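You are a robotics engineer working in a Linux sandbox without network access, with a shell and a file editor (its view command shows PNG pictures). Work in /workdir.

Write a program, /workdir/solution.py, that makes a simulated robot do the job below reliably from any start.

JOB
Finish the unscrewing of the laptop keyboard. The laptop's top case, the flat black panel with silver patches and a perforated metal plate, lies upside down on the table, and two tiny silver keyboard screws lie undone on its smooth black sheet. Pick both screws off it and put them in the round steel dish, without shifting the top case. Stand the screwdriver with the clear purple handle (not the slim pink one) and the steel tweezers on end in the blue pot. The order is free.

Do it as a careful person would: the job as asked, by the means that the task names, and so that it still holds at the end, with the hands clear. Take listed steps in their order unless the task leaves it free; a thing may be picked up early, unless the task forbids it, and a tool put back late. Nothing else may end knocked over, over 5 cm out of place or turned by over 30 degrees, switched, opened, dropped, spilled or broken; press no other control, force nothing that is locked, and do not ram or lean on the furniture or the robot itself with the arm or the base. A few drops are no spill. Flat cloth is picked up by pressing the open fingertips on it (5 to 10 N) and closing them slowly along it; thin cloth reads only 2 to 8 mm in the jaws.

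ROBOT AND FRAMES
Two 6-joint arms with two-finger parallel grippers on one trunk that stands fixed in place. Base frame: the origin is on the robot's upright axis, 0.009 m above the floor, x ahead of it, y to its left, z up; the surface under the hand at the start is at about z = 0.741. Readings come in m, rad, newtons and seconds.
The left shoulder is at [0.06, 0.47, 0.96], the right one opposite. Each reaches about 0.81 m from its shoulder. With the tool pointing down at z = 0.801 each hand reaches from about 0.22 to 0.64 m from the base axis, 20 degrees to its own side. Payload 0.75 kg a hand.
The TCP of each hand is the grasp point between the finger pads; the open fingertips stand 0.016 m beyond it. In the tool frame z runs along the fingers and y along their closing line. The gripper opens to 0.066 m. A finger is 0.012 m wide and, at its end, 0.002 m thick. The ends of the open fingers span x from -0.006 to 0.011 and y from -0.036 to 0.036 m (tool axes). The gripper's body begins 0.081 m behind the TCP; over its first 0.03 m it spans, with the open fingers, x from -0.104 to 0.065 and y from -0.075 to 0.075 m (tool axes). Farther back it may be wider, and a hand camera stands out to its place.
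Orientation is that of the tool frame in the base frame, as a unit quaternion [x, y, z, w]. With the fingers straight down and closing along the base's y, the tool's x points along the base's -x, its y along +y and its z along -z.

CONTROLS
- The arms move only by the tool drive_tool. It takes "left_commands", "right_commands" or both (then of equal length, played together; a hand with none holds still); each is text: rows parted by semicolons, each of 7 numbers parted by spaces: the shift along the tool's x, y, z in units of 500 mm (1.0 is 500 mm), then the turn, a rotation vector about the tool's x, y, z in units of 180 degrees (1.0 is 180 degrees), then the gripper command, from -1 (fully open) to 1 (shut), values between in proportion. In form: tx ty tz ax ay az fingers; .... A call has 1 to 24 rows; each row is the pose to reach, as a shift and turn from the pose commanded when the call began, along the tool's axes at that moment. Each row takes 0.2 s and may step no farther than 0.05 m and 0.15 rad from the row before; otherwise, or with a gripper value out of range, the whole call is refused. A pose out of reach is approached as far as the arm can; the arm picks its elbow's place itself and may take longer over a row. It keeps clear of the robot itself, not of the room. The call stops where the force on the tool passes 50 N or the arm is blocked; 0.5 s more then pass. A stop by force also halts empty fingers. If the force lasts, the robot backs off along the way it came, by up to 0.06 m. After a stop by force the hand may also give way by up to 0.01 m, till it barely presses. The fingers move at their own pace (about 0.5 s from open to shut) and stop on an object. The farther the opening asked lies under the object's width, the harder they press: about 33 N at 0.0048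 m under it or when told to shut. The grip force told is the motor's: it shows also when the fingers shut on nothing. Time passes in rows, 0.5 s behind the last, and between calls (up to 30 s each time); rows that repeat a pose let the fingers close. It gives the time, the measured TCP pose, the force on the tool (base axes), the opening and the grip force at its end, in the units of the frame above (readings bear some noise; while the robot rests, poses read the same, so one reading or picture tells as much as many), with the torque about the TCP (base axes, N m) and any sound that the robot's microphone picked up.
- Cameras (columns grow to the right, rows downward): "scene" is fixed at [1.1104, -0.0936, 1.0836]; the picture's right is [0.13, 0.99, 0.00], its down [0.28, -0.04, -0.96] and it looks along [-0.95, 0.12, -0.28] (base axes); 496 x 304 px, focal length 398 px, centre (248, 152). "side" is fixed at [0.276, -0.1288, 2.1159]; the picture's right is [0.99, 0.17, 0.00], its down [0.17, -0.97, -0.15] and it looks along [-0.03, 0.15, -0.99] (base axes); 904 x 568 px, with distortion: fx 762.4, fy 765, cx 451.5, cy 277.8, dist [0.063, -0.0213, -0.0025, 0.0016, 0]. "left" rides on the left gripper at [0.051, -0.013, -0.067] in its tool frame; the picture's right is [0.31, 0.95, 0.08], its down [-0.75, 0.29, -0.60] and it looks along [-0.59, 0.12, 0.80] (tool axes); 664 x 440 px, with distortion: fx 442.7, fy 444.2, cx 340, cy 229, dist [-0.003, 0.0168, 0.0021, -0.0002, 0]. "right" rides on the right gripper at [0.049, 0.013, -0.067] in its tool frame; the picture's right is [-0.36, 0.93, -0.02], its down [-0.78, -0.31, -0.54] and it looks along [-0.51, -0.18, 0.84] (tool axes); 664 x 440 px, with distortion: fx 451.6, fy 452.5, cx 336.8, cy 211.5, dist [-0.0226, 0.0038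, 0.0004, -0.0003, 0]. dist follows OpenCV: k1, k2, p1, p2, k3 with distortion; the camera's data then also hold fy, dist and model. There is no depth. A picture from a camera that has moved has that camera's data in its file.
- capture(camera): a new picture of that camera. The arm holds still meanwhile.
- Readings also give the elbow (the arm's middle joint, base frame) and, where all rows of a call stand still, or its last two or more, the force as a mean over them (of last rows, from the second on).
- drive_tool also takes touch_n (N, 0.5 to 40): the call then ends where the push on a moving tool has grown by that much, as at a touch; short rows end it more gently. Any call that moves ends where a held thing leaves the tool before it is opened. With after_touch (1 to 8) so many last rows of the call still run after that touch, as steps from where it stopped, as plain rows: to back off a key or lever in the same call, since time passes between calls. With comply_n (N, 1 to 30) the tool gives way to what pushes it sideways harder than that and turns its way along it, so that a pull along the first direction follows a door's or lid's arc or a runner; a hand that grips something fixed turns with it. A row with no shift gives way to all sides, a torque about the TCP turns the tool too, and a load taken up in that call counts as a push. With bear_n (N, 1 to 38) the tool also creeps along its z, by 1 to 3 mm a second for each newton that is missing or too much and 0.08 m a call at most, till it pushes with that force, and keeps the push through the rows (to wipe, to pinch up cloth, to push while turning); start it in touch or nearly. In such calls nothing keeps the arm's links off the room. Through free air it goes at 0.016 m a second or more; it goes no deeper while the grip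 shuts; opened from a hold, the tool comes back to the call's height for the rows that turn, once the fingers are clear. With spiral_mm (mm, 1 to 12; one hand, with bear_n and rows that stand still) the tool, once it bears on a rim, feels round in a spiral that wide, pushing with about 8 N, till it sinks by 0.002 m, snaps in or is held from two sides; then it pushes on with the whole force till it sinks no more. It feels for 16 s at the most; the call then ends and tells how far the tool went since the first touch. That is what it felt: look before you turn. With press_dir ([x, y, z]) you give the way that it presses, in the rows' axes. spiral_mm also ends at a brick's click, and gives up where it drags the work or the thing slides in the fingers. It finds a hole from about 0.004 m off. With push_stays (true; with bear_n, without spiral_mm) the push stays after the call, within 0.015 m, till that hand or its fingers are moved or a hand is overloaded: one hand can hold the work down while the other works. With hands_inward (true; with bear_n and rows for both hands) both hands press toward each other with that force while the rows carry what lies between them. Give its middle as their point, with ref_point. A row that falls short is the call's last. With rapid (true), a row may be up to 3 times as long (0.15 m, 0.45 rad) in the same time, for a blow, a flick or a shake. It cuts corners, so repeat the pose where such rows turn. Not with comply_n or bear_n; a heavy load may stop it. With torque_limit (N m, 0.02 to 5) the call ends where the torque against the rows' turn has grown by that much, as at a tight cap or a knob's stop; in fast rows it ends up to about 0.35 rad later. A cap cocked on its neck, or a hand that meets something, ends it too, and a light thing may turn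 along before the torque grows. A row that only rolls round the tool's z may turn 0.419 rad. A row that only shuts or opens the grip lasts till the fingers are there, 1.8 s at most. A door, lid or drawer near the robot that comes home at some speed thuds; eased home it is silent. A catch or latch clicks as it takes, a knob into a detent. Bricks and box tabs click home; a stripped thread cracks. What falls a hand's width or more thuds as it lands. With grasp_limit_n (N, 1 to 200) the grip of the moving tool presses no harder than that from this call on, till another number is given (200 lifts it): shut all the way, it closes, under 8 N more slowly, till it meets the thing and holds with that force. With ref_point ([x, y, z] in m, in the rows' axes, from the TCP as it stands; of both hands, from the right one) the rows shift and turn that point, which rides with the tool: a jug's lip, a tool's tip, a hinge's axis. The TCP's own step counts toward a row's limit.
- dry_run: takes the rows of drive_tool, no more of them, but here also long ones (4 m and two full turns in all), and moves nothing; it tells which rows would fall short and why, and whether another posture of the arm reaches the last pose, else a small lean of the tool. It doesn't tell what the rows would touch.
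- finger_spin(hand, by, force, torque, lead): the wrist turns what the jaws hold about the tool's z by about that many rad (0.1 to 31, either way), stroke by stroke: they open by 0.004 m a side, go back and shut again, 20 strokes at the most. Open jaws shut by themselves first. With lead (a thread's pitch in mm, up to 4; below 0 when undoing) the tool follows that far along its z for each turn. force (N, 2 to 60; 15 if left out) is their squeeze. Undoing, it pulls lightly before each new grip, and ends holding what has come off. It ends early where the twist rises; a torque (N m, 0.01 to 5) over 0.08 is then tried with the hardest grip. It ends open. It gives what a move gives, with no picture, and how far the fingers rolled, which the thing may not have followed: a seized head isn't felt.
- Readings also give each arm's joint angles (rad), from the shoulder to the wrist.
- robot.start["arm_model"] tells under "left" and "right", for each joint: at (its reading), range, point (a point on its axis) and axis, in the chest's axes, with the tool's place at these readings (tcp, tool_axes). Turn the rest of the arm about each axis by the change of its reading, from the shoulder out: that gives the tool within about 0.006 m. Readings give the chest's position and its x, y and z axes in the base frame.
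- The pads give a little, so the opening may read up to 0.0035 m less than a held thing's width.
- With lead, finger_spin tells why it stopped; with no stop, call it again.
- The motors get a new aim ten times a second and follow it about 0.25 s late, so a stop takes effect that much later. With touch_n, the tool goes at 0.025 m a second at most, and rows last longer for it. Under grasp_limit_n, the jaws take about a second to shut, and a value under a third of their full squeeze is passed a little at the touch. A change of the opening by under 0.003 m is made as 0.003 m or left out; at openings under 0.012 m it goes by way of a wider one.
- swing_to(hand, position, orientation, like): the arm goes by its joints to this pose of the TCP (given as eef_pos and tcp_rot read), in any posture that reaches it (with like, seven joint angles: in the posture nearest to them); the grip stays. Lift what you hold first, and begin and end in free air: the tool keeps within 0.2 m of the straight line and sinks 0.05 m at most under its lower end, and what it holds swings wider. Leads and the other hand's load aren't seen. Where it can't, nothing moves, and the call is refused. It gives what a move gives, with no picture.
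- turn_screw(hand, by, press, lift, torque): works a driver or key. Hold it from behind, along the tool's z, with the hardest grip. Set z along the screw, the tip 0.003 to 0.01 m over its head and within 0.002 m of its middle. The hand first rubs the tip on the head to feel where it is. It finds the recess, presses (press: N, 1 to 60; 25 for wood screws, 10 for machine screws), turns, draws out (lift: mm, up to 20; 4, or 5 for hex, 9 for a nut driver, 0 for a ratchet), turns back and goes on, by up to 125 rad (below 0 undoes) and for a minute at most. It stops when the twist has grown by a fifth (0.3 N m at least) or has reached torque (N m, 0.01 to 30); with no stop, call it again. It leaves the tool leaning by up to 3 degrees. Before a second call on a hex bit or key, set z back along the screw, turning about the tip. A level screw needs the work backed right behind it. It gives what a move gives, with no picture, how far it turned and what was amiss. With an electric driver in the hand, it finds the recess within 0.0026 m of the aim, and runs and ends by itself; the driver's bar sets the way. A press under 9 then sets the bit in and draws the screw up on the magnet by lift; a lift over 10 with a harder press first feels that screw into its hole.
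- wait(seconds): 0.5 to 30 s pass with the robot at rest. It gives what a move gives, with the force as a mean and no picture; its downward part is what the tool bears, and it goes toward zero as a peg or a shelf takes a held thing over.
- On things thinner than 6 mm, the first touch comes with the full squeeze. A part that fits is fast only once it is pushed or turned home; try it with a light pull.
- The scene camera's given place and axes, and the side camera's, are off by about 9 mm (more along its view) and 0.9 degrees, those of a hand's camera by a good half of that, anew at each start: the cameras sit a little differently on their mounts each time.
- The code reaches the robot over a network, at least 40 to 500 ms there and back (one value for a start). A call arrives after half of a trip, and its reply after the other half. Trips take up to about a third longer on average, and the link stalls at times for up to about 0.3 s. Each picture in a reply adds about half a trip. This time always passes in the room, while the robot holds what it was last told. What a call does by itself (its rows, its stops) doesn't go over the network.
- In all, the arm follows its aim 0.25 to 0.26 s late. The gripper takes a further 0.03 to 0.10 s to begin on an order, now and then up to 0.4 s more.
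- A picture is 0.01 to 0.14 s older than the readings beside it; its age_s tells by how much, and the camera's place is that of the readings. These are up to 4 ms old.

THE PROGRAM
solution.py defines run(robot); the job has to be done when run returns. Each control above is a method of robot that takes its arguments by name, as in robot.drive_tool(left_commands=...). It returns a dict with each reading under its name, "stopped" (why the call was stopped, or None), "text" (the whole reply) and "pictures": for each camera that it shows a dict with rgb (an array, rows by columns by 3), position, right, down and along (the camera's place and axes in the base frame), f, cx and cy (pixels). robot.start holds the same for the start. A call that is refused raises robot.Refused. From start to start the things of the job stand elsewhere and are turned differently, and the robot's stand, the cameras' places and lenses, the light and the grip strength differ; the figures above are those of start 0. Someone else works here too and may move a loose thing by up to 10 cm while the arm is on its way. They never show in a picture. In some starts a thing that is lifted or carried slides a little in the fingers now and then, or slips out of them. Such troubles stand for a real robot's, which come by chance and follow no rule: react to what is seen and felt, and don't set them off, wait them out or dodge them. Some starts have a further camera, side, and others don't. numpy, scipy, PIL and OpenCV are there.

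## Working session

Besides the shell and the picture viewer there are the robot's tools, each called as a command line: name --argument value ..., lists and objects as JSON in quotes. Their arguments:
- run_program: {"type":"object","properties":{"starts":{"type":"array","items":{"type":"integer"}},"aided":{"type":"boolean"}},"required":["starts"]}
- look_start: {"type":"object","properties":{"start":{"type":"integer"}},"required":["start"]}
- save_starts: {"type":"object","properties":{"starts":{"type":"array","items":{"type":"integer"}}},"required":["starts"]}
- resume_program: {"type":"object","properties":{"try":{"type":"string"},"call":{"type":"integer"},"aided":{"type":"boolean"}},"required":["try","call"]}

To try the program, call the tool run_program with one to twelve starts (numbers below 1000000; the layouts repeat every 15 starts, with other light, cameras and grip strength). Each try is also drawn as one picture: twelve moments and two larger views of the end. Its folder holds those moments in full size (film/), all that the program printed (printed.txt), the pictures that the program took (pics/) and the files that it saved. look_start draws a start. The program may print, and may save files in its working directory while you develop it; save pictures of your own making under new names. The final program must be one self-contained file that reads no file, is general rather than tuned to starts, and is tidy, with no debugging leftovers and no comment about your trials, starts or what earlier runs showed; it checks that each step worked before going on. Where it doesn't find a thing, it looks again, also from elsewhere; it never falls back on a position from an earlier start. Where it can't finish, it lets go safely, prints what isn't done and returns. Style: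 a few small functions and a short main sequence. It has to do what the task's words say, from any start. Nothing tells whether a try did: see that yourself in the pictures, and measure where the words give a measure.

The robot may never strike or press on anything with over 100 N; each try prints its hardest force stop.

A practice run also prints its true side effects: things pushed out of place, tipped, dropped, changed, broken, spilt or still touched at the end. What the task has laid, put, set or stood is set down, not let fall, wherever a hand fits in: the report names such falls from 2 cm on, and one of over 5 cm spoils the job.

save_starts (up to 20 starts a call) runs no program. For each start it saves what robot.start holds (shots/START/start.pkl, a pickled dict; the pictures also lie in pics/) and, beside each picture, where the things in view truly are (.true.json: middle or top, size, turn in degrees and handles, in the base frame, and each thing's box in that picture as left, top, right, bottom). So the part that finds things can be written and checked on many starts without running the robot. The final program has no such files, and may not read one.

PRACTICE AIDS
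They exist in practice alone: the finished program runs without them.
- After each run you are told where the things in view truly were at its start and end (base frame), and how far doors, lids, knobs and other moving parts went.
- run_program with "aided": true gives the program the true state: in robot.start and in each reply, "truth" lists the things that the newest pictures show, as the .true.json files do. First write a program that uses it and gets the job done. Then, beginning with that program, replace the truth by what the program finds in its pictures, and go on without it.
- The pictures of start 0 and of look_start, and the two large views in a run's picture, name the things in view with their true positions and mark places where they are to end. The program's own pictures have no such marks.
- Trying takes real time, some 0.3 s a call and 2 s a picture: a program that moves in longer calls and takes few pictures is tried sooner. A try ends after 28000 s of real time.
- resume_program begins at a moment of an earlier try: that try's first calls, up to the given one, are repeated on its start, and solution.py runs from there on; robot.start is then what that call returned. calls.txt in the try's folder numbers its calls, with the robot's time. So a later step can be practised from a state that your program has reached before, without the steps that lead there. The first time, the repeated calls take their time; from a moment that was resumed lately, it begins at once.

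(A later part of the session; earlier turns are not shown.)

```bash
cd /workdir && wc -l parts/*.py
```

```text
   86 parts/a_kin.py
  196 parts/b_view.py
  112 parts/c_find.py
  174 parts/d_arm.py
  183 parts/e_bench.py
   98 parts/f_screws.py
  116 parts/g_tools.py
   43 parts/h_main.py
 1008 total
```

```bash
cd /workdir && cat parts/a_kin.py parts/b_view.py
```

```text
from collections import namedtuple
from functools import cached_property

import cv2
import numpy as np
from scipy.ndimage import map_coordinates
from scipy.optimize import least_squares, minimize
from scipy.spatial.transform import Rotation

X, Y, Z = np.eye(3)
DOWN = np.diag([-1.0, 1.0, -1.0])

UPPER_ARM, FOREARM, HAND = np.array([0.0595, 0.0, 0.3]), 0.3, 0.2
LOWEST = np.array([-3.0, -1.5, 0.06, -3.0, -1.78, -3.0])
HIGHEST = np.array([3.0, 1.2, 3.0, 3.0, 2.15, 3.0])
SHOULDER = np.eye(6)[1]
TIP = np.array([0.002, 0.0, 0.016])
OPEN = 0.066
TABLE, SHEET, RIM, POT_FLOOR, DISH_FLOOR = 0.75, 0.0055, 0.085, 0.003, 0.002


def turn(axis, angle):
    """Rotation matrices about an axis, for one angle or an array of them."""
    vectors = np.asarray(angle, float)[..., None] * axis
    return Rotation.from_rotvec(vectors.reshape(-1, 3)).as_matrix().reshape(vectors.shape + (3,))


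def level(angle):
    return np.stack([np.cos(angle), np.sin(angle), np.zeros_like(angle)], -1)


def apart(a, b):
    """Distance as seen from above."""
    return np.linalg.norm((a - b)[..., :2], axis=-1)


def ramp(value, low, high):
    return np.clip((value - low) / (high - low), 0, 1)


def choices(*values):
    """Every combination of the values, as one flat array for each."""
    return [grid.ravel() for grid in np.meshgrid(*values, indexing="ij")]


def forward(shoulder, q):
    """Tool position and rotation for joint angles."""
    q = np.moveaxis(q, -1, 0)
    upper = turn(Z, q[0]) @ turn(Y, q[1])
    fore = upper @ turn(Y, q[2])
    tool = fore @ turn(Z, q[3]) @ turn(Y, q[4]) @ turn(Z, q[5])
    return shoulder + upper @ UPPER_ARM + FOREARM * fore[..., 2] + HAND * tool[..., 2], tool


def inverse(shoulder, position, rotation, flip=1):
    """Joint angles for tool poses, NaN where they are out of reach."""
    x, y, z = np.moveaxis(position - HAND * rotation[..., 2] - shoulder, -1, 0)
    upper, crook = np.linalg.norm(UPPER_ARM), np.arctan2(UPPER_ARM[0], UPPER_ARM[2])
    cosine = (x * x + y * y + z * z - upper**2 - FOREARM**2) / (2 * upper * FOREARM)
    bend = np.arccos(np.where(abs(cosine) <= 1, cosine, np.nan))
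    waist = np.arctan2(y, x)
    lift = np.arctan2(np.hypot(x, y), z) - np.arctan2(FOREARM * np.sin(bend), upper + FOREARM * cosine) - crook
    wrist = turn(Y, -np.nan_to_num(lift + bend + crook)) @ turn(Z, -waist) @ rotation
    return np.stack([waist, lift, bend + crook,
                     np.arctan2(flip * wrist[..., 1, 2], flip * wrist[..., 0, 2]),
                     flip * np.arccos(np.clip(wrist[..., 2, 2], -1, 1)),
                     np.arctan2(flip * wrist[..., 2, 1], -flip * wrist[..., 2, 0])], -1)


def load(q):
    """Torques of the arm's own weight on its joints, in N m."""
    _, lift, elbow, roll, pitch, _ = np.moveaxis(q, -1, 0)
    sine, cosine = np.sin(lift + elbow), np.cos(lift + elbow)
    fore = 4.2 * sine + 1.1 * (sine * np.cos(pitch) + cosine * np.cos(roll) * np.sin(pitch))
    return np.stack([0 * fore, 6.6 * np.sin(lift + 0.15) + fore, fore, -1.1 * sine * np.sin(roll) * np.sin(pitch),
                     1.1 * (cosine * np.sin(pitch) + sine * np.cos(roll) * np.cos(pitch)), 0 * fore], -1)


def true_angles(q, errors):
    return q + errors[..., :6] + errors[..., 12:] * load(q)


def fingertips(shoulder, q, errors):
    """Where the fingertips truly are at these joint readings, and how the hand is turned."""
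    position, rotation = forward(shoulder, true_angles(q, errors))
    return position + rotation @ TIP, rotation


# ---------------------------------------------------------------- pictures and self-calibration

FINGER = np.array([[.0131, .0149, -.014], [.0069, .0022, .016], [.0069, 0, .016], [-.0028, 0, .016],
                   [-.0133, .0028, -.014]])
WOOD, OTHER, STEEL, BRIGHT, DARK, BLUE, PURPLE, SURELY_WOOD = MATERIALS = range(8)
# Spread of the unknowns of one arm: joint offsets, the camera's turn and shift, the joints' give under load.
SPREAD = np.array([.005, .012, .015, .03, .03, .03] + [.006] * 3 + [.0003] * 3 + [0, .003, .005, .02, .02, 0])


def fingers(width):
    """Outlines of the two fingertips in the tool frame."""
    return [((FINGER + Y * width / 2) * [1, side, 1])[::side] for side in (1, -1)]


def wood(rgb):
    r, g, b = np.moveaxis(rgb.astype(np.float32) + 6, -1, 0)
    return (r > 1.4 * g) & (g > 1.2 * b)


def brightness(rgb):
    return np.log(rgb.mean(-1, dtype=np.float32) + 15)


class View:
    """A picture from a hand camera, with the camera's place as calibrated."""

    def __init__(self, picture, arm):
        self.rgb, self.arm, self.q, self.width = picture["rgb"], arm, arm.q, arm.width
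        self.focal = np.array([picture["f"], picture.get("fy", picture["f"])])
        self.middle = np.array([picture["cx"], picture["cy"]])
        self.dist = picture.get("dist", np.zeros(5))
        position, rotation = forward(arm.shoulder, arm.q)
        self.mount = rotation.T @ (picture["position"] - position)
        self.mount_axes = rotation.T @ np.column_stack([picture[k] for k in ("right", "down", "along")])
        self.position, self.axes = camera_pose(arm.shoulder, arm.q, arm.errors, self.mount + arm.bracket, self.mount_axes)

    def pixels(self, local):
        x, y = np.moveaxis(np.clip(local[..., :2] / np.maximum(local[..., 2:], 1e-6), -1.6, 1.6), -1, 0)
        k1, k2, p1, p2, _ = self.dist
        square = x * x + y * y
        gain = 1 + k1 * square + k2 * square**2 + 2 * p1 * y + 2 * p2 * x
        return np.stack([x * gain + p2 * square, y * gain + p1 * square], -1) * self.focal + self.middle

    def project(self, points):
        return self.pixels((points - self.position) @ self.axes)

    def project_tool(self, points):
        return self.pixels((points - self.mount - self.arm.bracket) @ self.mount_axes)

    def clear(self, width=None):
        """Mask of the pixels that the fingers leave free."""
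        mask = np.zeros(self.rgb.shape[:2], np.uint8)
        mask[3:-3, 3:-3] = 1
        for outline in map(self.project_tool, fingers(width or self.width)):
            outline[[0, 4]] += 20 * (outline[[0, 4]] - outline[[1, 3]])
            cv2.fillPoly(mask, [np.int32(outline)], 0)
        return cv2.erode(mask, np.ones((9, 9)))

    @cached_property
    def materials(self):
        """How much each pixel looks like each material. The fingers tell the white balance and the wood the exposure."""
        cast = np.log(np.median(self.rgb[self.clear() == 0], 0) + 2) - [0.11, 0, -0.11]
        r, g, b = np.moveaxis(np.float32(np.log(self.rgb + 4.0) - np.clip(cast - cast.mean(), -0.1, 0.1)), -1, 0)
        light = self.rgb.mean(-1) / np.clip(np.median(np.append(self.rgb[wood(self.rgb) & (self.clear() > 0), 0], 140)), 110, 200)
        warmth_nearby = cv2.morphologyEx(cv2.GaussianBlur(r - b, (0, 0), 2), cv2.MORPH_CLOSE, np.ones((31, 31)))
        other = ramp((r - b) / np.clip(warmth_nearby, np.interp(r, [3.8, 4.6], [1, 0.4]), 1), 0.8, 0.35)
        green, bright = g - (r + b) / 2, ramp(light, 0.55, 1.1)
        pale, violet = other * ramp(b - r, 0.65, 0.35) * ramp(green, 0.25, 0.12), ramp(green, -0.04, -0.14)
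        return np.uint8(255 * np.stack([1 - other, other, pale * (1 - violet) * ramp(light, 0.4, 0.72), other * bright,
                                        other * (1 - bright), ramp(b - r, 0.05, 0.4) * ramp(light, 0.75, 0.45),
                                        pale * violet * ramp(b, 3.2, 3.7), wood(self.rgb)], -1))

    def sample(self, points, image):
        """The image's values at a grid of points in the room, and which of them the picture shows."""
        where = self.project(points).astype(np.float32)
        return cv2.remap(image, where, None, cv2.INTER_LINEAR), cv2.remap(self.clear(), where, None, cv2.INTER_NEAREST)

    def gaze(self, height):
        """Where the middle of the picture meets a level plane."""
        return self.position + self.axes[:, 2] * (height - self.position[2]) / self.axes[2, 2]


def camera_pose(shoulder, q, errors, mount, mount_axes):
    position, rotation = forward(shoulder, true_angles(q, errors))
    twist = Rotation.from_rotvec(errors[..., 6:9]).as_matrix()
    local = TIP[:, None] + twist @ (mount + errors[..., 9:12] - TIP)[..., None]
    return position + (rotation @ local)[..., 0], rotation @ twist @ mount_axes


def grid(centre, half_length, half_width, step, angle=0.0):
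    """A level grid of points whose columns run along the angle."""
    along, across = (np.arange(-round(half / step), round(half / step) + 1) * step for half in (half_length, half_width))
    return centre + along[None, :, None] * level(angle) + across[:, None, None] * level(angle + np.pi / 2)


def fit_bracket(views):
    """How far the camera sits from its stated place, by where the open fingers show in its pictures."""
    light = np.percentile([view.rgb.max(2) for view in views], 80, axis=0).clip(0, 110) + 10.0
    edges = np.array([[a + (b - a) * f, a + (b - a) * (f + 0.01)]
                      for outline in fingers(OPEN) for a, b in zip(outline, outline[1:])
                      if np.linalg.norm(a - b) > 0.005 for f in np.linspace(0.08, 0.92, 10)])

    def contrast(shift, image, gap):
        start, end = np.moveaxis(views[0].project_tool(edges - shift), 1, 0)
        normal = (end - start)[:, ::-1] * [-gap, gap] / np.linalg.norm(end - start, axis=1, keepdims=True)
        inside, outside = (map_coordinates(image, p.T[::-1], order=1, mode="nearest") for p in (start - normal, start + normal))
        return np.mean(inside - outside)

    shift = np.zeros(3)
    for gap in (24, 12, 6, 3, 1.5):
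        image = cv2.GaussianBlur(light if gap < 4 else np.log(light), (0, 0), gap)
        options = dict(initial_simplex=shift + np.eye(4, 3, -1) * gap / 4000, xatol=3e-5, fatol=1)
        shift = minimize(contrast, shift, (image, gap), "Nelder-Mead", options=options).x
    return shift


def describe(view, height):
    """Find the picture's keypoints on its top-down image."""
    centre = view.gaze(height)
    step = np.linalg.norm(centre - view.position) / 450
    rgb, seen = view.sample(grid(centre, 360 * step, 360 * step, step), view.rgb)
    light = brightness(rgb)
    detail = np.uint8(np.clip(128 + 110 * (light - cv2.GaussianBlur(light, (0, 0), 12)), 0, 255))
    keys, view.looks = cv2.SIFT_create(1000, contrastThreshold=0.012).detectAndCompute(detail, cv2.erode(seen, np.ones((9, 9))))
    cells = np.array([key.pt for key in keys]).reshape(-1, 2)
    view.spots = centre + (cells - 360) * step @ np.eye(2, 3)
    view.rays = (view.spots - view.position) @ view.axes
    view.on_wood = map_coordinates(cv2.blur(np.float32(wood(rgb)), (15, 15)), cells.T[::-1], order=0) > 0.8


def match(a, b):
    """Up to twenty pairs of keypoints that two pictures share."""
    if min(len(a.spots), len(b.spots)) < 8:
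        return []
    pairs = np.array([(best.queryIdx, best.trainIdx) for best, second in cv2.BFMatcher().knnMatch(a.looks, b.looks, k=2)
                      if best.distance < 0.8 * second.distance], int).reshape(-1, 2)
    pairs = pairs[np.linalg.norm(a.spots[pairs[:, 0]] - b.spots[pairs[:, 1]], axis=1) < 0.09]
    for column, view in enumerate((a, b)):
        pairs = pairs[np.unique(view.spots[pairs[:, column], 0], return_index=True)[1]]
    if len(pairs) < 8:
        return []
    _, agree = cv2.findHomography(a.spots[pairs[:, 0], :2], b.spots[pairs[:, 1], :2], cv2.RANSAC, 0.003)
    if agree is None or agree.sum() < 8:
        return []
    return np.random.default_rng(0).permutation(pairs[agree[:, 0] > 0])[:20]


class Calibration:
    """Finds the arms' errors and the table's height by making overlapping pictures agree."""

    def __init__(self, arms):
        self.arms, self.views, self.ties, self.touches, self.table = arms, [], [], [], TABLE
        self.unknowns = np.zeros(1 + 2 * len(SPREAD))

    def add(self, view):
        describe(view, self.table + SHEET)
        for index, other in enumerate(self.views):
            if np.linalg.norm(view.gaze(self.table) - other.gaze(self.table)) < 0.5:
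                self.ties += [(len(self.views), index, view.rays[a], other.rays[b], view.on_wood[a]) for a, b in match(view, other)]
        self.views.append(view)

    def learn(self, views):
        for view in views:
            self.add(view)
        if self.ties:
            self.solve()

    def solve(self):
        first, second, first_ray, second_ray, on_wood = map(np.array, zip(*self.ties))
        arm, shoulder, q, mount, mount_axes = map(np.array, zip(*[
            (self.arms.index(v.arm), v.arm.shoulder, v.q, v.mount + v.arm.bracket, v.mount_axes) for v in self.views]))

        def unpack(unknowns):
            errors = unknowns[1:].reshape(2, -1) * SPREAD
            return (TABLE + 0.012 * unknowns[0], errors) + camera_pose(shoulder, q, errors[arm], mount, mount_axes)

        def misfit(unknowns):
            table, errors, position, axes = unpack(unknowns)
            felt = [(fingertips(hand.shoulder, posture, errors[self.arms.index(hand)])[0][2] - table - height) / 0.0007
                    for hand, posture, height in self.touches]
            a, b = (np.einsum("nij,nj->ni", axes[i], ray) for i, ray in ((first, first_ray), (second, second_ray)))
            a, b = a / a[:, 2:], b / b[:, 2:]
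            over_a, over_b = (position[i, 2] - table - np.where(on_wood, 0, SHEET) for i in (first, second))
            gap = position[first] - a * over_a[:, None] - position[second] + b * over_b[:, None]
            parallax, blur = np.linalg.norm(a - b, axis=1) + 1e-9, 0.001 * (over_a + over_b)
            seen = np.stack([np.cross(gap, a - b)[:, 2] / blur,
                             (gap * (a - b)).sum(1) / np.hypot(blur, parallax * np.where(on_wood, 0.001, 0.002))]) / parallax
            return np.r_[(0.5 * seen / (1 + (seen**2).sum(0))**0.3).ravel(), felt, unknowns]

        self.unknowns = least_squares(misfit, self.unknowns, ftol=1e-4).x
        self.table, errors, positions, axes = unpack(self.unknowns)
        self.arms[0].errors, self.arms[1].errors = errors
        for index, view in enumerate(self.views):
            view.position, view.axes = positions[index], axes[index]
```

```bash
cd /workdir && cat parts/c_find.py parts/d_arm.py
```

```text
# ---------------------------------------------------------------- finding things

def box(left, right, low, high):
    """A region, as a function that tells how many mm a point lies inside it."""
    return lambda u, v: np.minimum(np.minimum(u - left, right - u), np.minimum(v - low, high - v))


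def disc(radius):
    return lambda u, v: radius - np.hypot(u, v)


def around(region, near, far):
    return lambda u, v: np.minimum(-region(u, v) - near, region(u, v) + far)


def union(*regions):
    return lambda u, v: np.max([region(u, v) for region in regions], 0)


def blade(u, v):
    return np.minimum(box(-62, 62, -4.2, 4.2)(u, v), (72 - u) / 9 - abs(v))


def black_sheet(u, v):
    return np.minimum(box(-142, 142, -77, 24)(u, v), -union(PLATE, PATCHES)(u, v))


PANEL = box(-151, 151, -99, 99)
PLATE = union(box(-57, 36, -24, 24), box(-57, 85, -24, 8), box(-65, 26, -29, -13))
PATCHES = union(box(-130, -116, -38, -24), box(-4, 9, -46, -32), box(52, 73, -61, -42))
HANDLE, SHAFT = box(-67, -3, -6, 6), box(0, 66, -1.5, 1.5)

# A kind of thing: half its length and width, the heights of its outline, the least fit that counts, and its parts in mm.
Kind = namedtuple("Kind", "name half_length half_width heights least parts")
CASE = Kind("top case", 0.151, 0.099, [SHEET], 0.18, [
    (BRIGHT, PLATE), (BRIGHT, box(-143, -77, 26, 93)), (DARK, black_sheet), (DARK, box(115, 145, 0, 70)),
    (OTHER, around(PANEL, -10, 0)), (WOOD, around(PANEL, 0, 10))])
DISH = Kind("dish", 0.058, 0.058, [0.021], 0.33, [
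    (STEEL, disc(45)), (OTHER, around(disc(58), -8, 0)), (WOOD, around(disc(58), 0, 10))])
POT = Kind("pot", 0.039, 0.039, [0.03, RIM], 0.12, [
    (DARK, disc(39)), (BLUE, around(disc(39), -8, 0)), (WOOD, around(disc(39), 0, 15))])
SCREWDRIVER = Kind("screwdriver", 0.0675, 0.007, [0.006], 0.2, [
    (PURPLE, HANDLE), (OTHER, box(-67, -3, 3.5, 5.5)), (OTHER, box(-67, -3, -5.5, -3.5)), (OTHER, SHAFT),
    (WOOD, around(union(HANDLE, SHAFT), 1, 6)), (WOOD, box(5, 45, 3, 6)), (WOOD, box(5, 45, -6, -3))])
TWEEZERS = Kind("tweezers", 0.0625, 0.004, [0.003], 0.3, [
    (STEEL, blade), (STEEL, box(-60, 0, -3, 3)), (OTHER, union(box(-62, -54, -4, 4), box(50, 62, -1, 1))),
    (WOOD, union(box(-68, -63, -4, 4), around(box(55, 60, 0, 0), 3, 5))),
    (WOOD, box(-62, 62, 5, 11)), (WOOD, box(-62, 62, -11, -5))])
Found = namedtuple("Found", "centre angle score")
HEAD, FINE = 0.003, 0.00025


def mosaic(views, points, heights):
    """A top-down map of materials; wood shows wherever it is seen at one of the heights."""
    total, weights = np.zeros(points.shape[:2] + (len(MATERIALS),), np.float32), np.full(points.shape[:2], 1e-9, np.float32)
    for view in views:
        left, top, columns, rows = cv2.boundingRect(np.uint8(apart(points, view.gaze(TABLE)) < 0.4))
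        near = np.s_[top:top + rows + 1, left:left + columns + 1]
        layers, seen = zip(*(view.sample(points[near] + Z * height, view.materials) for height in heights))
        seen = np.all(seen, 0)
        layers = np.array(layers)[:, seen] / 255
        layers[..., WOOD] = layers[..., WOOD].max(0)
        weight = np.linalg.norm(points[near][seen] - view.position, axis=1)**-4
        total[near][seen] += layers.min(0) * weight[:, None]
        weights[near][seen] += weight
    return total / weights[..., None]


def best_fit(kind, views, centre, reach, step, angles):
    """The place and angle, within reach of the centre, at which all parts of the thing fit best."""
    cells = round((np.hypot(kind.half_length, kind.half_width) + 0.01) / step)
    points = grid(centre, *np.full(2, cells * step) + reach, step)
    layers, best = cv2.split(mosaic(views, points, kind.heights)), Found(centre, 0.0, 0.0)
    for angle in [0.0] if kind.half_length == kind.half_width else angles:
        u, v, _ = np.moveaxis(1000 * grid(0, cells * step, cells * step, step, -angle), -1, 0)
        score = 1
        for material, region in kind.parts:
            stamp = np.float32(ramp(region(u, v), -500 * step, 500 * step))
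            score = score * cv2.matchTemplate(layers[material], stamp / stamp.sum(), cv2.TM_CCORR)
        _, top, _, (column, row) = cv2.minMaxLoc(score)
        if top > best.score:
            best = Found(points[row + cells, column + cells], angle, top)
    return best


def find(kind, views, centre, reach):
    """Look for a thing in the pictures, first coarsely and then finely."""
    step = np.clip(kind.half_length / 32, 0.002, 0.005)
    rough = best_fit(kind, views, centre, reach, step, np.radians(np.arange(0, 360, 4)))
    angles = rough.angle + np.radians(np.add.outer([0, 180], np.arange(-3, 3.1, 0.5)).ravel())
    return best_fit(kind, views, rough.centre, 0.01, step / 4, angles)


def specks(views, points, colour, least, region=True):
    """Spots of a screw head's size that outdo their surroundings in a mix of colours, the clearest first."""
    ring, scores = np.uint8(abs(np.hypot(*np.mgrid[-17:18, -17:18]) - 16) < 0.7), []
    spot = ramp(np.hypot(*np.mgrid[-10:11, -10:11]), 10, 5)
    for view in views:
        rgb, seen = view.sample(points, view.rgb)
        light = cv2.morphologyEx(np.float32(np.log(rgb + 15.0) @ colour), cv2.MORPH_CLOSE, np.ones((7, 7)))
        contrast = cv2.filter2D(light, -1, spot / spot.sum()) - cv2.dilate(cv2.GaussianBlur(light, (0, 0), 2), ring)
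        scores.append(np.ma.array(contrast, mask=cv2.erode(seen, np.ones((9, 9))) == 0))
    score, found = np.ma.median(np.ma.stack(scores), 0).filled(0) * region, []
    tops = []  # dev
    while score.max() > least:
        tops.append(score.max())  # dev
        found.append(points[np.unravel_index(score.argmax(), score.shape)] - HEAD * Z)
        score[apart(points, found[-1]) < 0.005] = 0
    trace('specks', colour, np.array(tops), score.max())
    return found


# ---------------------------------------------------------------- moving an arm

BODY = np.vstack([np.column_stack(choices([-0.104, -0.05, 0, 0.065], [-0.075, -0.025, 0.025, 0.075], [-0.081, -0.111])),
                  np.column_stack(choices([-0.04, 0.04], [-0.04, 0.04], [-0.16, -0.23]))])
FLANKS = np.vstack([np.column_stack(choices([-x, x], [-y, 0, y], [z]))
                    for x, y, z in ((0.007, 0.012, 0.016), (0.014, 0.025, -0.014), (0.022, 0.04, -0.045))])
# Where the fingertips take a thing, the hand's axes in the thing's frame, and how much of it hangs below them.
Grasp = namedtuple("Grasp", "tip rotation in_hand hanging")


class Failed(Exception):
    """A step did not work."""


class Lost(Failed):
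    """A thing has to be looked for all over the table."""


def friction(q):
    return np.array([0.0025, 0.0094, 0.0065, 0.002, 0.003, 0.003]) + [0, 0.0013, 0, 0.0015, 0.0008, 0] * abs(load(q))


def sag(q):
    return np.array([0, 0.002, 0.0065, 0, 0, 0]) + [0, 0.003, 0, 0.005, 0.002, 0] * load(q)


def strain(q):
    """A cost of postures that grows toward a straight elbow and rules out a straight wrist."""
    usable = (q[..., 2] > 0.3) & (abs(q[..., 4]) > 0.2)
    return np.where(usable, ramp(q[..., 2], 0.8, 0.3)**2 + 0.05 * abs(q[..., [3, 5]]).sum(-1), np.inf)


class Arm:
    def __init__(self, robot, name):
        mirror = -1 if name == "left" else 1
        self.robot, self.name = robot, name
        self.signs, self.shoulder = np.array([mirror, 1, 1, mirror, 1, mirror]), np.array([0.06, -0.47 * mirror, 0.96])
        self.errors, self.bracket = np.zeros(len(SPREAD)), np.zeros(3)
        self.read(robot.start)
        self.aim, self.opening, self.last_view, self.held = self.q, OPEN, None, None

    def read(self, reply):
        self.q = np.delete(reply[f"{self.name}_joint angles"], 2) * self.signs
        self.width, self.height = reply[f"{self.name}_width"], reply[f"{self.name}_eef_pos"][2]

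    def pose(self, q=None):
        return fingertips(self.shoulder, self.q if q is None else q, self.errors)

    def solve(self, tip, rotation, flip=1):
        """Joint readings that put the fingertips there, NaN where none do."""
        q = wanted = inverse(self.shoulder, tip - rotation @ TIP, rotation, flip)
        for _ in range(3):
            q = np.nan_to_num(q)
            q = q + wanted - true_angles(q, self.errors)
        return np.where(((q > LOWEST) & (q < HIGHEST)).all(-1, keepdims=True), q, np.nan)

    def outline(self):
        """Points on the hand and on the tool that it holds, in the tool frame."""
        points = [BODY, FLANKS + np.sign(FLANKS) * Y * self.opening / 2]
        if self.held:
            points.append(TIP + np.outer(self.held.hanging * np.linspace(-0.3, 1, 10), self.held.in_hand[0]))
        return np.vstack(points)

    def snap(self):
        self.last_view = View(self.robot.capture(camera=self.name)["pictures"][self.name], self)
        return self.last_view

    def moved(self, reply, aim):
        self.read(reply)
        self.aim = self.q - sag(self.q) if reply["stopped"] else aim
        if reply["stopped"]:
            raise Failed(reply["stopped"])

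    def swing(self, q):
        """Go to a posture by the joints, or in rows along the same way if the robot plans no swing."""
        aim = q - sag(q)
        position, rotation = forward(self.shoulder, aim)
        try:
            self.moved(self.robot.swing_to(hand=self.name, position=position.tolist(),
                                           orientation=Rotation.from_matrix(rotation).as_quat().tolist(),
                                           like=np.insert(q * self.signs, 2, 0).tolist()), aim)
        except self.robot.Refused:
            for aims in np.split(np.linspace(self.aim, aim, 41)[1:], 2):
                self.drive(aims)
            trace('rows', self.q, q)

    def settle(self):
        self.read(self.robot.wait(seconds=0.7))

    def drive(self, aims, **options):
        """Send joint aims as rows of tool poses."""
        origin, axes = forward(self.shoulder, self.aim)
        positions, rotations = forward(self.shoulder, np.array(aims))
        rows = np.column_stack([(positions - origin) @ axes / 0.5, Rotation.from_matrix(axes.T @ rotations).as_rotvec() / np.pi,
                                np.full(len(aims), 1 - 2 * self.opening / OPEN)])
        options[f"{self.name}_commands"] = "; ".join(" ".join(f"{value:.6f}" for value in row) for row in rows)
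        self.moved(self.robot.drive_tool(**options), aims[-1])

    def grip(self, opening, force=200):
        self.opening = opening
        self.drive([self.aim] * 6, grasp_limit_n=force)

    def release(self):
        self.grip(min(2.4 * self.width + 0.004, OPEN))
        self.held = None

    def glide(self, tip, rotation, stride=0.008):
        """Move the fingertips in a straight line, with aims that make up for the joints' sag and friction."""
        start, facing = self.pose()
        share = np.linspace(0, 1, int(np.clip(np.linalg.norm(tip - start) / stride, 4, 21)))
        twist = Rotation.from_matrix(facing.T @ rotation).as_rotvec()
        path = self.solve(start + np.outer(share, tip - start), facing @ turn(twist, share), np.sign(self.q[4]))
        if np.isnan(path).any():
            raise Failed("a move is out of reach")
        aims = path - sag(path) + friction(path) * np.clip(np.gradient(path, share, axis=0) / 0.002, -1, 1)
        self.drive([*aims, aims[-1], aims[-1]])

    def line_up(self, tip):
        """Trim waist and wrist until the shoulder alone would bring the fingertips to the place."""
        joints = np.eye(6)[[0, 1, 4]]
        for _ in range(8):
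            here = self.pose()[0]
            slopes = (self.pose(self.q + 0.001 * joints)[0] - here) / 0.001
            change = np.linalg.lstsq(slopes.T, tip - here, rcond=0.05)[0] * [1, 0, 1]
            if np.linalg.norm(change @ slopes) < 0.001:
                break
            self.drive([self.aim + np.clip(0.7 * change, -0.03, 0.03) @ joints])
        trace('line_up', _, change @ slopes * 1000)

    def per_metre(self):
        """The turn of the shoulder that lowers the fingertips by a metre, at their present reach."""
        return SHOULDER / apart(self.pose()[0], self.shoulder)

    def hover(self, tip, rotation, height):
        self.glide(*self.pose(self.solve(tip, rotation) - height * self.per_metre()))
        self.line_up(tip)

    def lead(self):
        """How far the shoulder's aim lies below the one at which it would push neither way."""
        return (self.aim + sag(self.q) - self.q)[1]

    def touch_down(self, lowest, ease=True):
        """Lower the shoulder in small steps until the fingertips stop following it, then ease off."""
        heights = [self.height]
        while len(heights) < 4 or heights[-4] - heights[-1] > 0.0008 or self.lead() < friction(self.q)[1] + 0.004:
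            if self.pose()[0][2] < lowest:
                raise Failed("the fingertips met nothing")
            self.drive([self.aim + 0.0035 * SHOULDER])
            heights.append(self.height)
        trace('touch', np.diff(heights) * 1000, (self.lead() - friction(self.q)[1]) * 1000)
        if ease:
            self.drive([self.aim - (self.lead() + 0.3 * friction(self.q)[1]) * SHOULDER])
            trace('eased', (self.height - heights[-1]) * 1000)
            if self.height > heights[-1] + 0.0005:
                self.touch_down(lowest, False)

    def lift(self, height):
        """Rise by the shoulder alone, which drags nothing along."""
        rise = (self.lead() + friction(self.q)[1]) * SHOULDER + height * self.per_metre()
        self.drive(np.linspace(self.aim, self.aim - rise, 8)[1:])

    def set_down(self, tip, rotation):
        """From just over a place: put what is held on the surface there."""
        self.hover(tip, rotation, 0.014)
        self.touch_down(tip[2] - 0.012)
        self.check_hold()
        self.release()
        self.lift(0.06)

    def check_hold(self):
        if self.width < 0.0012:
            raise Failed("the fingers are empty")
```

```bash
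cd /workdir && cat parts/e_bench.py parts/f_screws.py
```

```text
# ---------------------------------------------------------------- the bench: what lies where, and safe ways over it

PARKED = np.array([0, -0.3, 1.6, 0, 1.7, 0])
SWEEP = [[-0.1, 1.5, 0, 2.05, 0], [0.3, 1.05, 0, 2.0, 0], [0.6, 0.5, 0, 1.85, 0], [0.3, 1.05, 0, 1.7, 0]]
CELL = 0.003


def scene_rays(picture):
    rows, columns = np.indices(picture["rgb"].shape[:2])[..., None]
    return ((columns - picture["cx"]) * picture["right"] + (rows - picture["cy"]) * picture["down"]) / picture["f"] + picture["along"]


def bare_wood(picture):
    return wood(cv2.GaussianBlur(picture["rgb"], (0, 0), 1))


def table_points(picture):
    """Points of the table top that the fixed camera shows."""
    rays = scene_rays(picture)[::8, ::8][bare_wood(picture)[::8, ::8]]
    rays = rays[rays[:, 2] < -0.05]
    return picture["position"] + rays * (TABLE - picture["position"][2]) / rays[:, 2:]


def cheapest(cost, complaint):
    if not np.isfinite(cost).any():
        raise Failed(complaint)
    return np.nanargmin(cost)


def distances(mask):
    return cv2.distanceTransform(np.uint8(~mask), cv2.DIST_L2, 5) * CELL


class Bench:
    def __init__(self, robot):
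        self.robot, self.arms = robot, [Arm(robot, "left"), Arm(robot, "right")]
        self.calibration, self.things, self.cells = Calibration(self.arms), {}, None
        self.standing, self.hidden = [], ~bare_wood(robot.start["pictures"]["scene"])

    def at(self, point, height=0.0):
        """The point at a height over the table."""
        return point * [1, 1, 0] + Z * (self.calibration.table + height)

    def nearest_arm(self, *points):
        return min(self.arms, key=lambda arm: apart(np.array(points), arm.shoulder).max())

    def on_chart(self, chart, points):
        return map_coordinates(chart, np.moveaxis(points - self.cells[0, 0], -1, 0)[1::-1] / CELL, order=0, mode="nearest")

    def room(self, tip, rotation, outline, bulky=0.23):
        """The hand's least distance from the trunk and from what is on the table, at each pose."""
        points = tip[..., None, :] + (outline - TIP) @ np.swapaxes(rotation, -1, -2)
        height = points[..., 2] - self.calibration.table
        gaps = [height - 0.025, (abs(points - [0, 0, 0.8]) - [0.18, 0.6, 0.035]).max(-1)]
        if self.things:
            pot = self.at(self.things[POT.name].centre)
            gaps += [np.maximum(apart(points, pot) - POT.half_width, height - RIM),
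                     np.maximum(self.on_chart(self.to_bulky, points), height - bulky)]
            gaps += [np.linalg.norm(points - pot - end, axis=-1) - 0.012 for end in self.standing]
        return np.min(gaps, (0, -1))

    def travel(self, arm, q):
        """Swing to a posture, with the shoulder raised no more than it takes to keep clear."""
        for other in self.arms:
            if other is not arm and q is not PARKED:
                self.park(other)
        up, down = choices(*[np.arange(0, 1, 0.07)] * 2)
        corners = np.broadcast_arrays(arm.q, arm.q - np.outer(up, SHOULDER), q - np.outer(down, SHOULDER), q)
        rise, over, sink = (np.minimum(self.room(*arm.pose(np.linspace(a, b, 30)), arm.outline()), 0.035)
                            for a, b in zip(corners, corners[1:]))
        best = np.argmin(up + down + 300 * (rise[0] - rise.min(0) - over.min(0) + sink[-1] - sink.min(0)))
        for a, b in zip(corners, corners[1:]):
            for stage in np.linspace(a[best], b[best], 1 + int(np.ceil((abs(b - a)[best] * [1, 1, 1, 1, 1, 0.3]).max())))[1:]:
                arm.swing(stage)
        arm.settle()
        if abs(arm.q - q).max() > 0.3:
            raise Failed("the arm did not arrive")

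    def park(self, arm):
        if abs(arm.q - PARKED).max() > 0.1:
            self.travel(arm, PARKED)

    def sweep(self, arm, offset):
        """Pictures of all the table that lies before an arm."""
        table, views = table_points(self.robot.start["pictures"]["scene"]), []
        arm.grip(OPEN)
        for index, angle in enumerate(np.radians(np.arange(offset - 140, 81, 7)) * arm.signs[0]):
            if (apart(table, arm.shoulder + 0.5 * level(angle)) < 0.15).sum() > 1:
                self.travel(arm, np.r_[angle, SWEEP[index % len(SWEEP)]])
                views.append(arm.snap())
        if views and not arm.bracket.any():
            arm.bracket = fit_bracket(views)
        return views

    def survey(self, offset):
        """Look over the whole table, find the things and chart the free space."""
        views = [view for arm in self.arms for view in self.sweep(arm, offset)]
        self.calibration.learn(views)
        gazes = np.array([view.gaze(self.calibration.table) for view in views])
        centre, reach = (gazes.min(0) + gazes.max(0)) / 2, np.ptp(gazes[:, :2], axis=0) / 2 + 0.15
        things = {kind.name: find(kind, views, centre, reach) for kind in (CASE, DISH, POT, SCREWDRIVER, TWEEZERS)}
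        trace('survey', len(views), *[(k[:3], round(f.score, 2)) for k, f in things.items()])
        self.cells = grid(centre, *reach, CELL)
        layers = mosaic(views, self.cells, [0])
        self.to_anything = distances(layers[..., SURELY_WOOD] < 0.5)
        table = cv2.fillConvexPoly(np.zeros(layers.shape[:2]), cv2.convexHull(cv2.findNonZero(np.uint8(self.to_anything > 0.01))), 1)
        unknown = table * layers[..., OTHER] > 0.7
        for kind in (CASE, DISH, POT):
            local = (self.cells - things[kind.name].centre) @ turn(Z, things[kind.name].angle)
            unknown &= (abs(local) - [kind.half_length, kind.half_width, 1]).max(-1) > 0.025
        self.things, self.to_bulky = things, distances(distances(~unknown) > 0.025) - 0.025

    def look(self, arm, points, distance, unlike=()):
        """A picture of the points from as nearly above as the arm manages, and from elsewhere than the given ones."""
        model, points = arm.last_view or arm.snap(), points.reshape(-1, 3)
        tilt, heading, spin, far = choices(np.arange(0, 0.9, 0.14), *[np.radians(np.arange(0, 360, 30))] * 2, [1, 1.3])
        mount, sight = model.mount + arm.bracket, model.mount_axes @ [0, -0.25 if arm.held else -0.12, 1]
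        upright = Rotation.align_vectors([Z, Y], [sight, Y], [100, 1])[0].as_matrix()
        rotation = turn(Z, heading) @ turn(Y, tilt) @ turn(Z, spin) @ DOWN @ upright
        eye = points.mean(0) - distance * far[:, None] * (rotation @ sight)
        tip = eye + rotation @ (TIP - mount)
        if not arm.held and arm.opening < OPEN:
            arm.grip(OPEN)
        q, pixels = arm.solve(tip, rotation), model.project_tool((points - tip[:, None]) @ rotation + TIP)
        hidden = 1 - map_coordinates(model.clear(arm.width), pixels.T[::-1], order=0).mean(0)
        cost = 15 * hidden + tilt + far + strain(q) + 0.1 * abs(q - arm.q).sum(1)
        cost[self.room(tip, rotation, arm.outline()) < 0.04] = np.inf
        for view in unlike:
            cost += 2 * ramp(np.linalg.norm(eye - view.position, axis=1), 0.45 * distance, 0)
        self.travel(arm, q[cheapest(cost, "there is no place to look from")])
        self.calibration.learn([arm.snap()])
        return arm.last_view

    def cover(self, kind, margin, step):
        """A grid of points over a thing where it was last seen."""
        found = self.things[kind.name]
        return grid(self.at(found.centre, kind.heights[-1]), kind.half_length + margin, kind.half_width + margin, step, found.angle)

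    def locate(self, arm, kind):
        """Look at a thing closely, and again from elsewhere until a picture shows all of it. Returns that picture."""
        views, distance = [], 0.25
        for _ in range(4):
            views.append(self.look(arm, self.cover(kind, 0.02, 0.02), distance, views))
            found = find(kind, views[-1:], self.at(self.things[kind.name].centre), 0.2)
            trace('locate', kind.name, found.centre * 1000, np.degrees(found.angle), found.score, truly(kind))
            if found.score < kind.least:
                distance = 0.35
                continue
            self.things[kind.name], distance = found, 0.25
            if views[-1].sample(self.cover(kind, 0.006, 0.004), views[-1].rgb)[1].mean() > 0.97:
                return views[-1]
        raise Lost(f"the {kind.name} is not where it was seen")

    def disturbed(self, kind):
        """Whether the fixed camera shows bare wood that the pot or the dish has hidden so far."""
        picture = self.robot.capture(camera="scene")["pictures"]["scene"]
        bare, hidden = bare_wood(picture), self.hidden
        self.hidden = hidden & ~bare
        middle = self.at(self.things[kind.name].centre, kind.heights[-1] / 2) - picture["position"]
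        rays = scene_rays(picture)
        near = np.linalg.norm(np.cross(rays, middle), axis=-1) < kind.half_width * np.linalg.norm(rays, axis=-1)
        trace('disturbed', kind.name, (near & hidden & bare).sum(), (near & hidden).sum(), near.sum(), truly(kind))
        return (near & hidden & bare).sum() > 0.12 * (near & hidden).sum()

    def approach(self, arm, tip, rotation, height):
        """Bring the fingertips to just over a place."""
        self.travel(arm, arm.solve(tip, rotation) - SHOULDER * 0.06 / apart(tip, arm.shoulder))
        arm.hover(tip, rotation, height)

    def pick(self, arm, grasp, force):
        """From just over a thing: touch down around it, close and lift."""
        arm.touch_down(grasp.tip[2] - 0.012)
        touch = arm, arm.q, grasp.tip[2] - self.calibration.table
        trace('at', (arm.pose()[0] - grasp.tip) @ grasp.rotation * 1000)
        arm.grip(0, force)
        trace('width', arm.width * 1000)
        arm.check_hold()
        arm.held = grasp
        arm.lift(0.04)
        arm.check_hold()
        self.calibration.touches.append(touch)


# ---------------------------------------------------------------- the screws

def reach_down(bench, arm, point, headings):
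    """The most nearly upright turn of the hand that reaches a low point."""
    tilt, heading = choices(np.arange(0, 0.8, 0.05), headings)
    rotation = turn(np.cross(point - arm.shoulder, Z) / apart(point, arm.shoulder), tilt) @ turn(Z, heading) @ DOWN
    tip = point + np.outer(0.005 * tilt, Z)
    room = bench.room(tip, rotation, BODY, bulky=0)
    free = np.min([bench.on_chart(bench.to_anything, tip + side * rotation[..., 1]) for side in (-0.01, 0.01)], 0)
    cost = 3 * tilt + strain(arm.solve(tip, rotation)) + ramp(free, 0.01, 0) + np.where(room > 0.005, 2 * ramp(room, 0.03, 0), np.inf)
    best = cheapest(cost, "the place is out of reach")
    return tip[best], rotation[best]


def screws_in_dish(bench, arm):
    view = bench.locate(arm, DISH)
    centre = bench.at(bench.things[DISH.name].centre, DISH_FLOOR + HEAD)
    points = grid(centre, 0.05, 0.05, FINE)
    return specks([view], points, [0, -1, 0], 0.05, apart(points, centre) < 0.04)


def screws_on_sheet(bench, arm):
    """Look at the whole top case, then closely at its black sheet from several sides."""
    views = [bench.look(arm, bench.cover(CASE, 0.02, 0.03), 0.38)]
    while True:
        case = find(CASE, views, bench.at(bench.things[CASE.name].centre), 0.12)
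        trace('case', case.centre * 1000, np.degrees(case.angle), case.score, truly(CASE))
        if case.score < CASE.least:
            raise Lost("the top case is not where it was seen")
        bench.things[CASE.name] = case
        points = grid(bench.at(case.centre, SHEET + HEAD), 0.15, 0.085, FINE, case.angle)
        u, v, _ = np.moveaxis(1000 * (points - case.centre) @ turn(Z, case.angle), -1, 0)
        if len(views) > 2:
            screws = specks(views[1:], points, [1, 0, 0], 0.25, black_sheet(u, v) > -1)
            if screws or len(views) > 4:
                return screws
        views.append(bench.look(arm, points[:280:70, 120:-120:120], 0.26, views))


def screws_on_table(bench, arm):
    """Search the bare wood around the way from the top case to the dish."""
    case, dish = bench.things[CASE.name], bench.things[DISH.name]
    for share, aside in zip(*choices([0.65, 0.1, 1.2], [0, -0.13, 0.13])):
        centre = bench.at(case.centre + share * (dish.centre - case.centre) + aside * level(case.angle + np.pi / 2), HEAD)
        points, views = grid(centre, 0.1, 0.08, FINE, case.angle), []
        for _ in range(2):
            views.append(bench.look(arm, points[::80, ::80], 0.26, views))
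        screws = [screw for screw in specks(views, points, [-1, 0, 1], 0.3)
                  if mosaic(views, grid(screw, 0.006, 0.006, 0.001), [0])[..., SURELY_WOOD].mean() > 0.6]
        if screws:
            return screws
    raise Lost("no loose screw is to be seen")


def take_screw(bench, arm):
    """Pinch up a screw; on the top case the fingers close along its length, which does not turn it."""
    screws, colour, turns = screws_on_sheet(bench, arm), [1, 0, 0], [90, 270]
    if not screws:
        screws, colour, turns = screws_on_table(bench, arm), [-1, 0, 1], range(0, 360, 15)
    tip, rotation = reach_down(bench, arm, screws[0], bench.things[CASE.name].angle + np.radians(turns))
    arm.grip(0.016)
    bench.approach(arm, tip, rotation, 0.016)
    points = grid(screws[0] + HEAD * Z, 0.012, 0.012, FINE)
    below = specks([arm.snap()], points, colour, 0.15, apart(points, tip) < 0.005)
    trace('hover', [(h - screws[0]) @ rotation * 1000 for h in below], truly('screw'))
    if not below:
        raise Failed("the screw is not between the fingers")
    tip = tip + (below[0] - screws[0]) / 2
    arm.line_up(tip)
    bench.pick(arm, Grasp(tip, rotation, np.eye(3), 0.0), 7)


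def lay_in_dish(bench, arm, offset):
    """Set the held screw down in the dish, unless that is seen to have been moved."""
    spot = bench.at(bench.things[DISH.name].centre + offset, DISH_FLOOR)
    tip, rotation = reach_down(bench, arm, spot, np.radians(np.arange(0, 360, 15)))
    bench.approach(arm, tip, rotation, 0.035)
    arm.check_hold()
    if bench.disturbed(DISH):
        return False
    arm.set_down(tip, rotation)
    return True


def move_screw(bench, count):
    """Bring the screws in the dish up to this count, each a little to one side of its middle."""
    arm = bench.nearest_arm(bench.things[CASE.name].centre, bench.things[DISH.name].centre)
    there = len(screws_in_dish(bench, arm))
    if there >= count:
        return
    take_screw(bench, arm)
    while not lay_in_dish(bench, arm, 0.012 * (-1)**there * level(bench.things[CASE.name].angle)):
        bench.locate(arm, DISH)
    if len(screws_in_dish(bench, arm)) < count:
        raise Failed("a screw is missing in the dish")
    trace('END', truly('screw'), truly(DISH))
```

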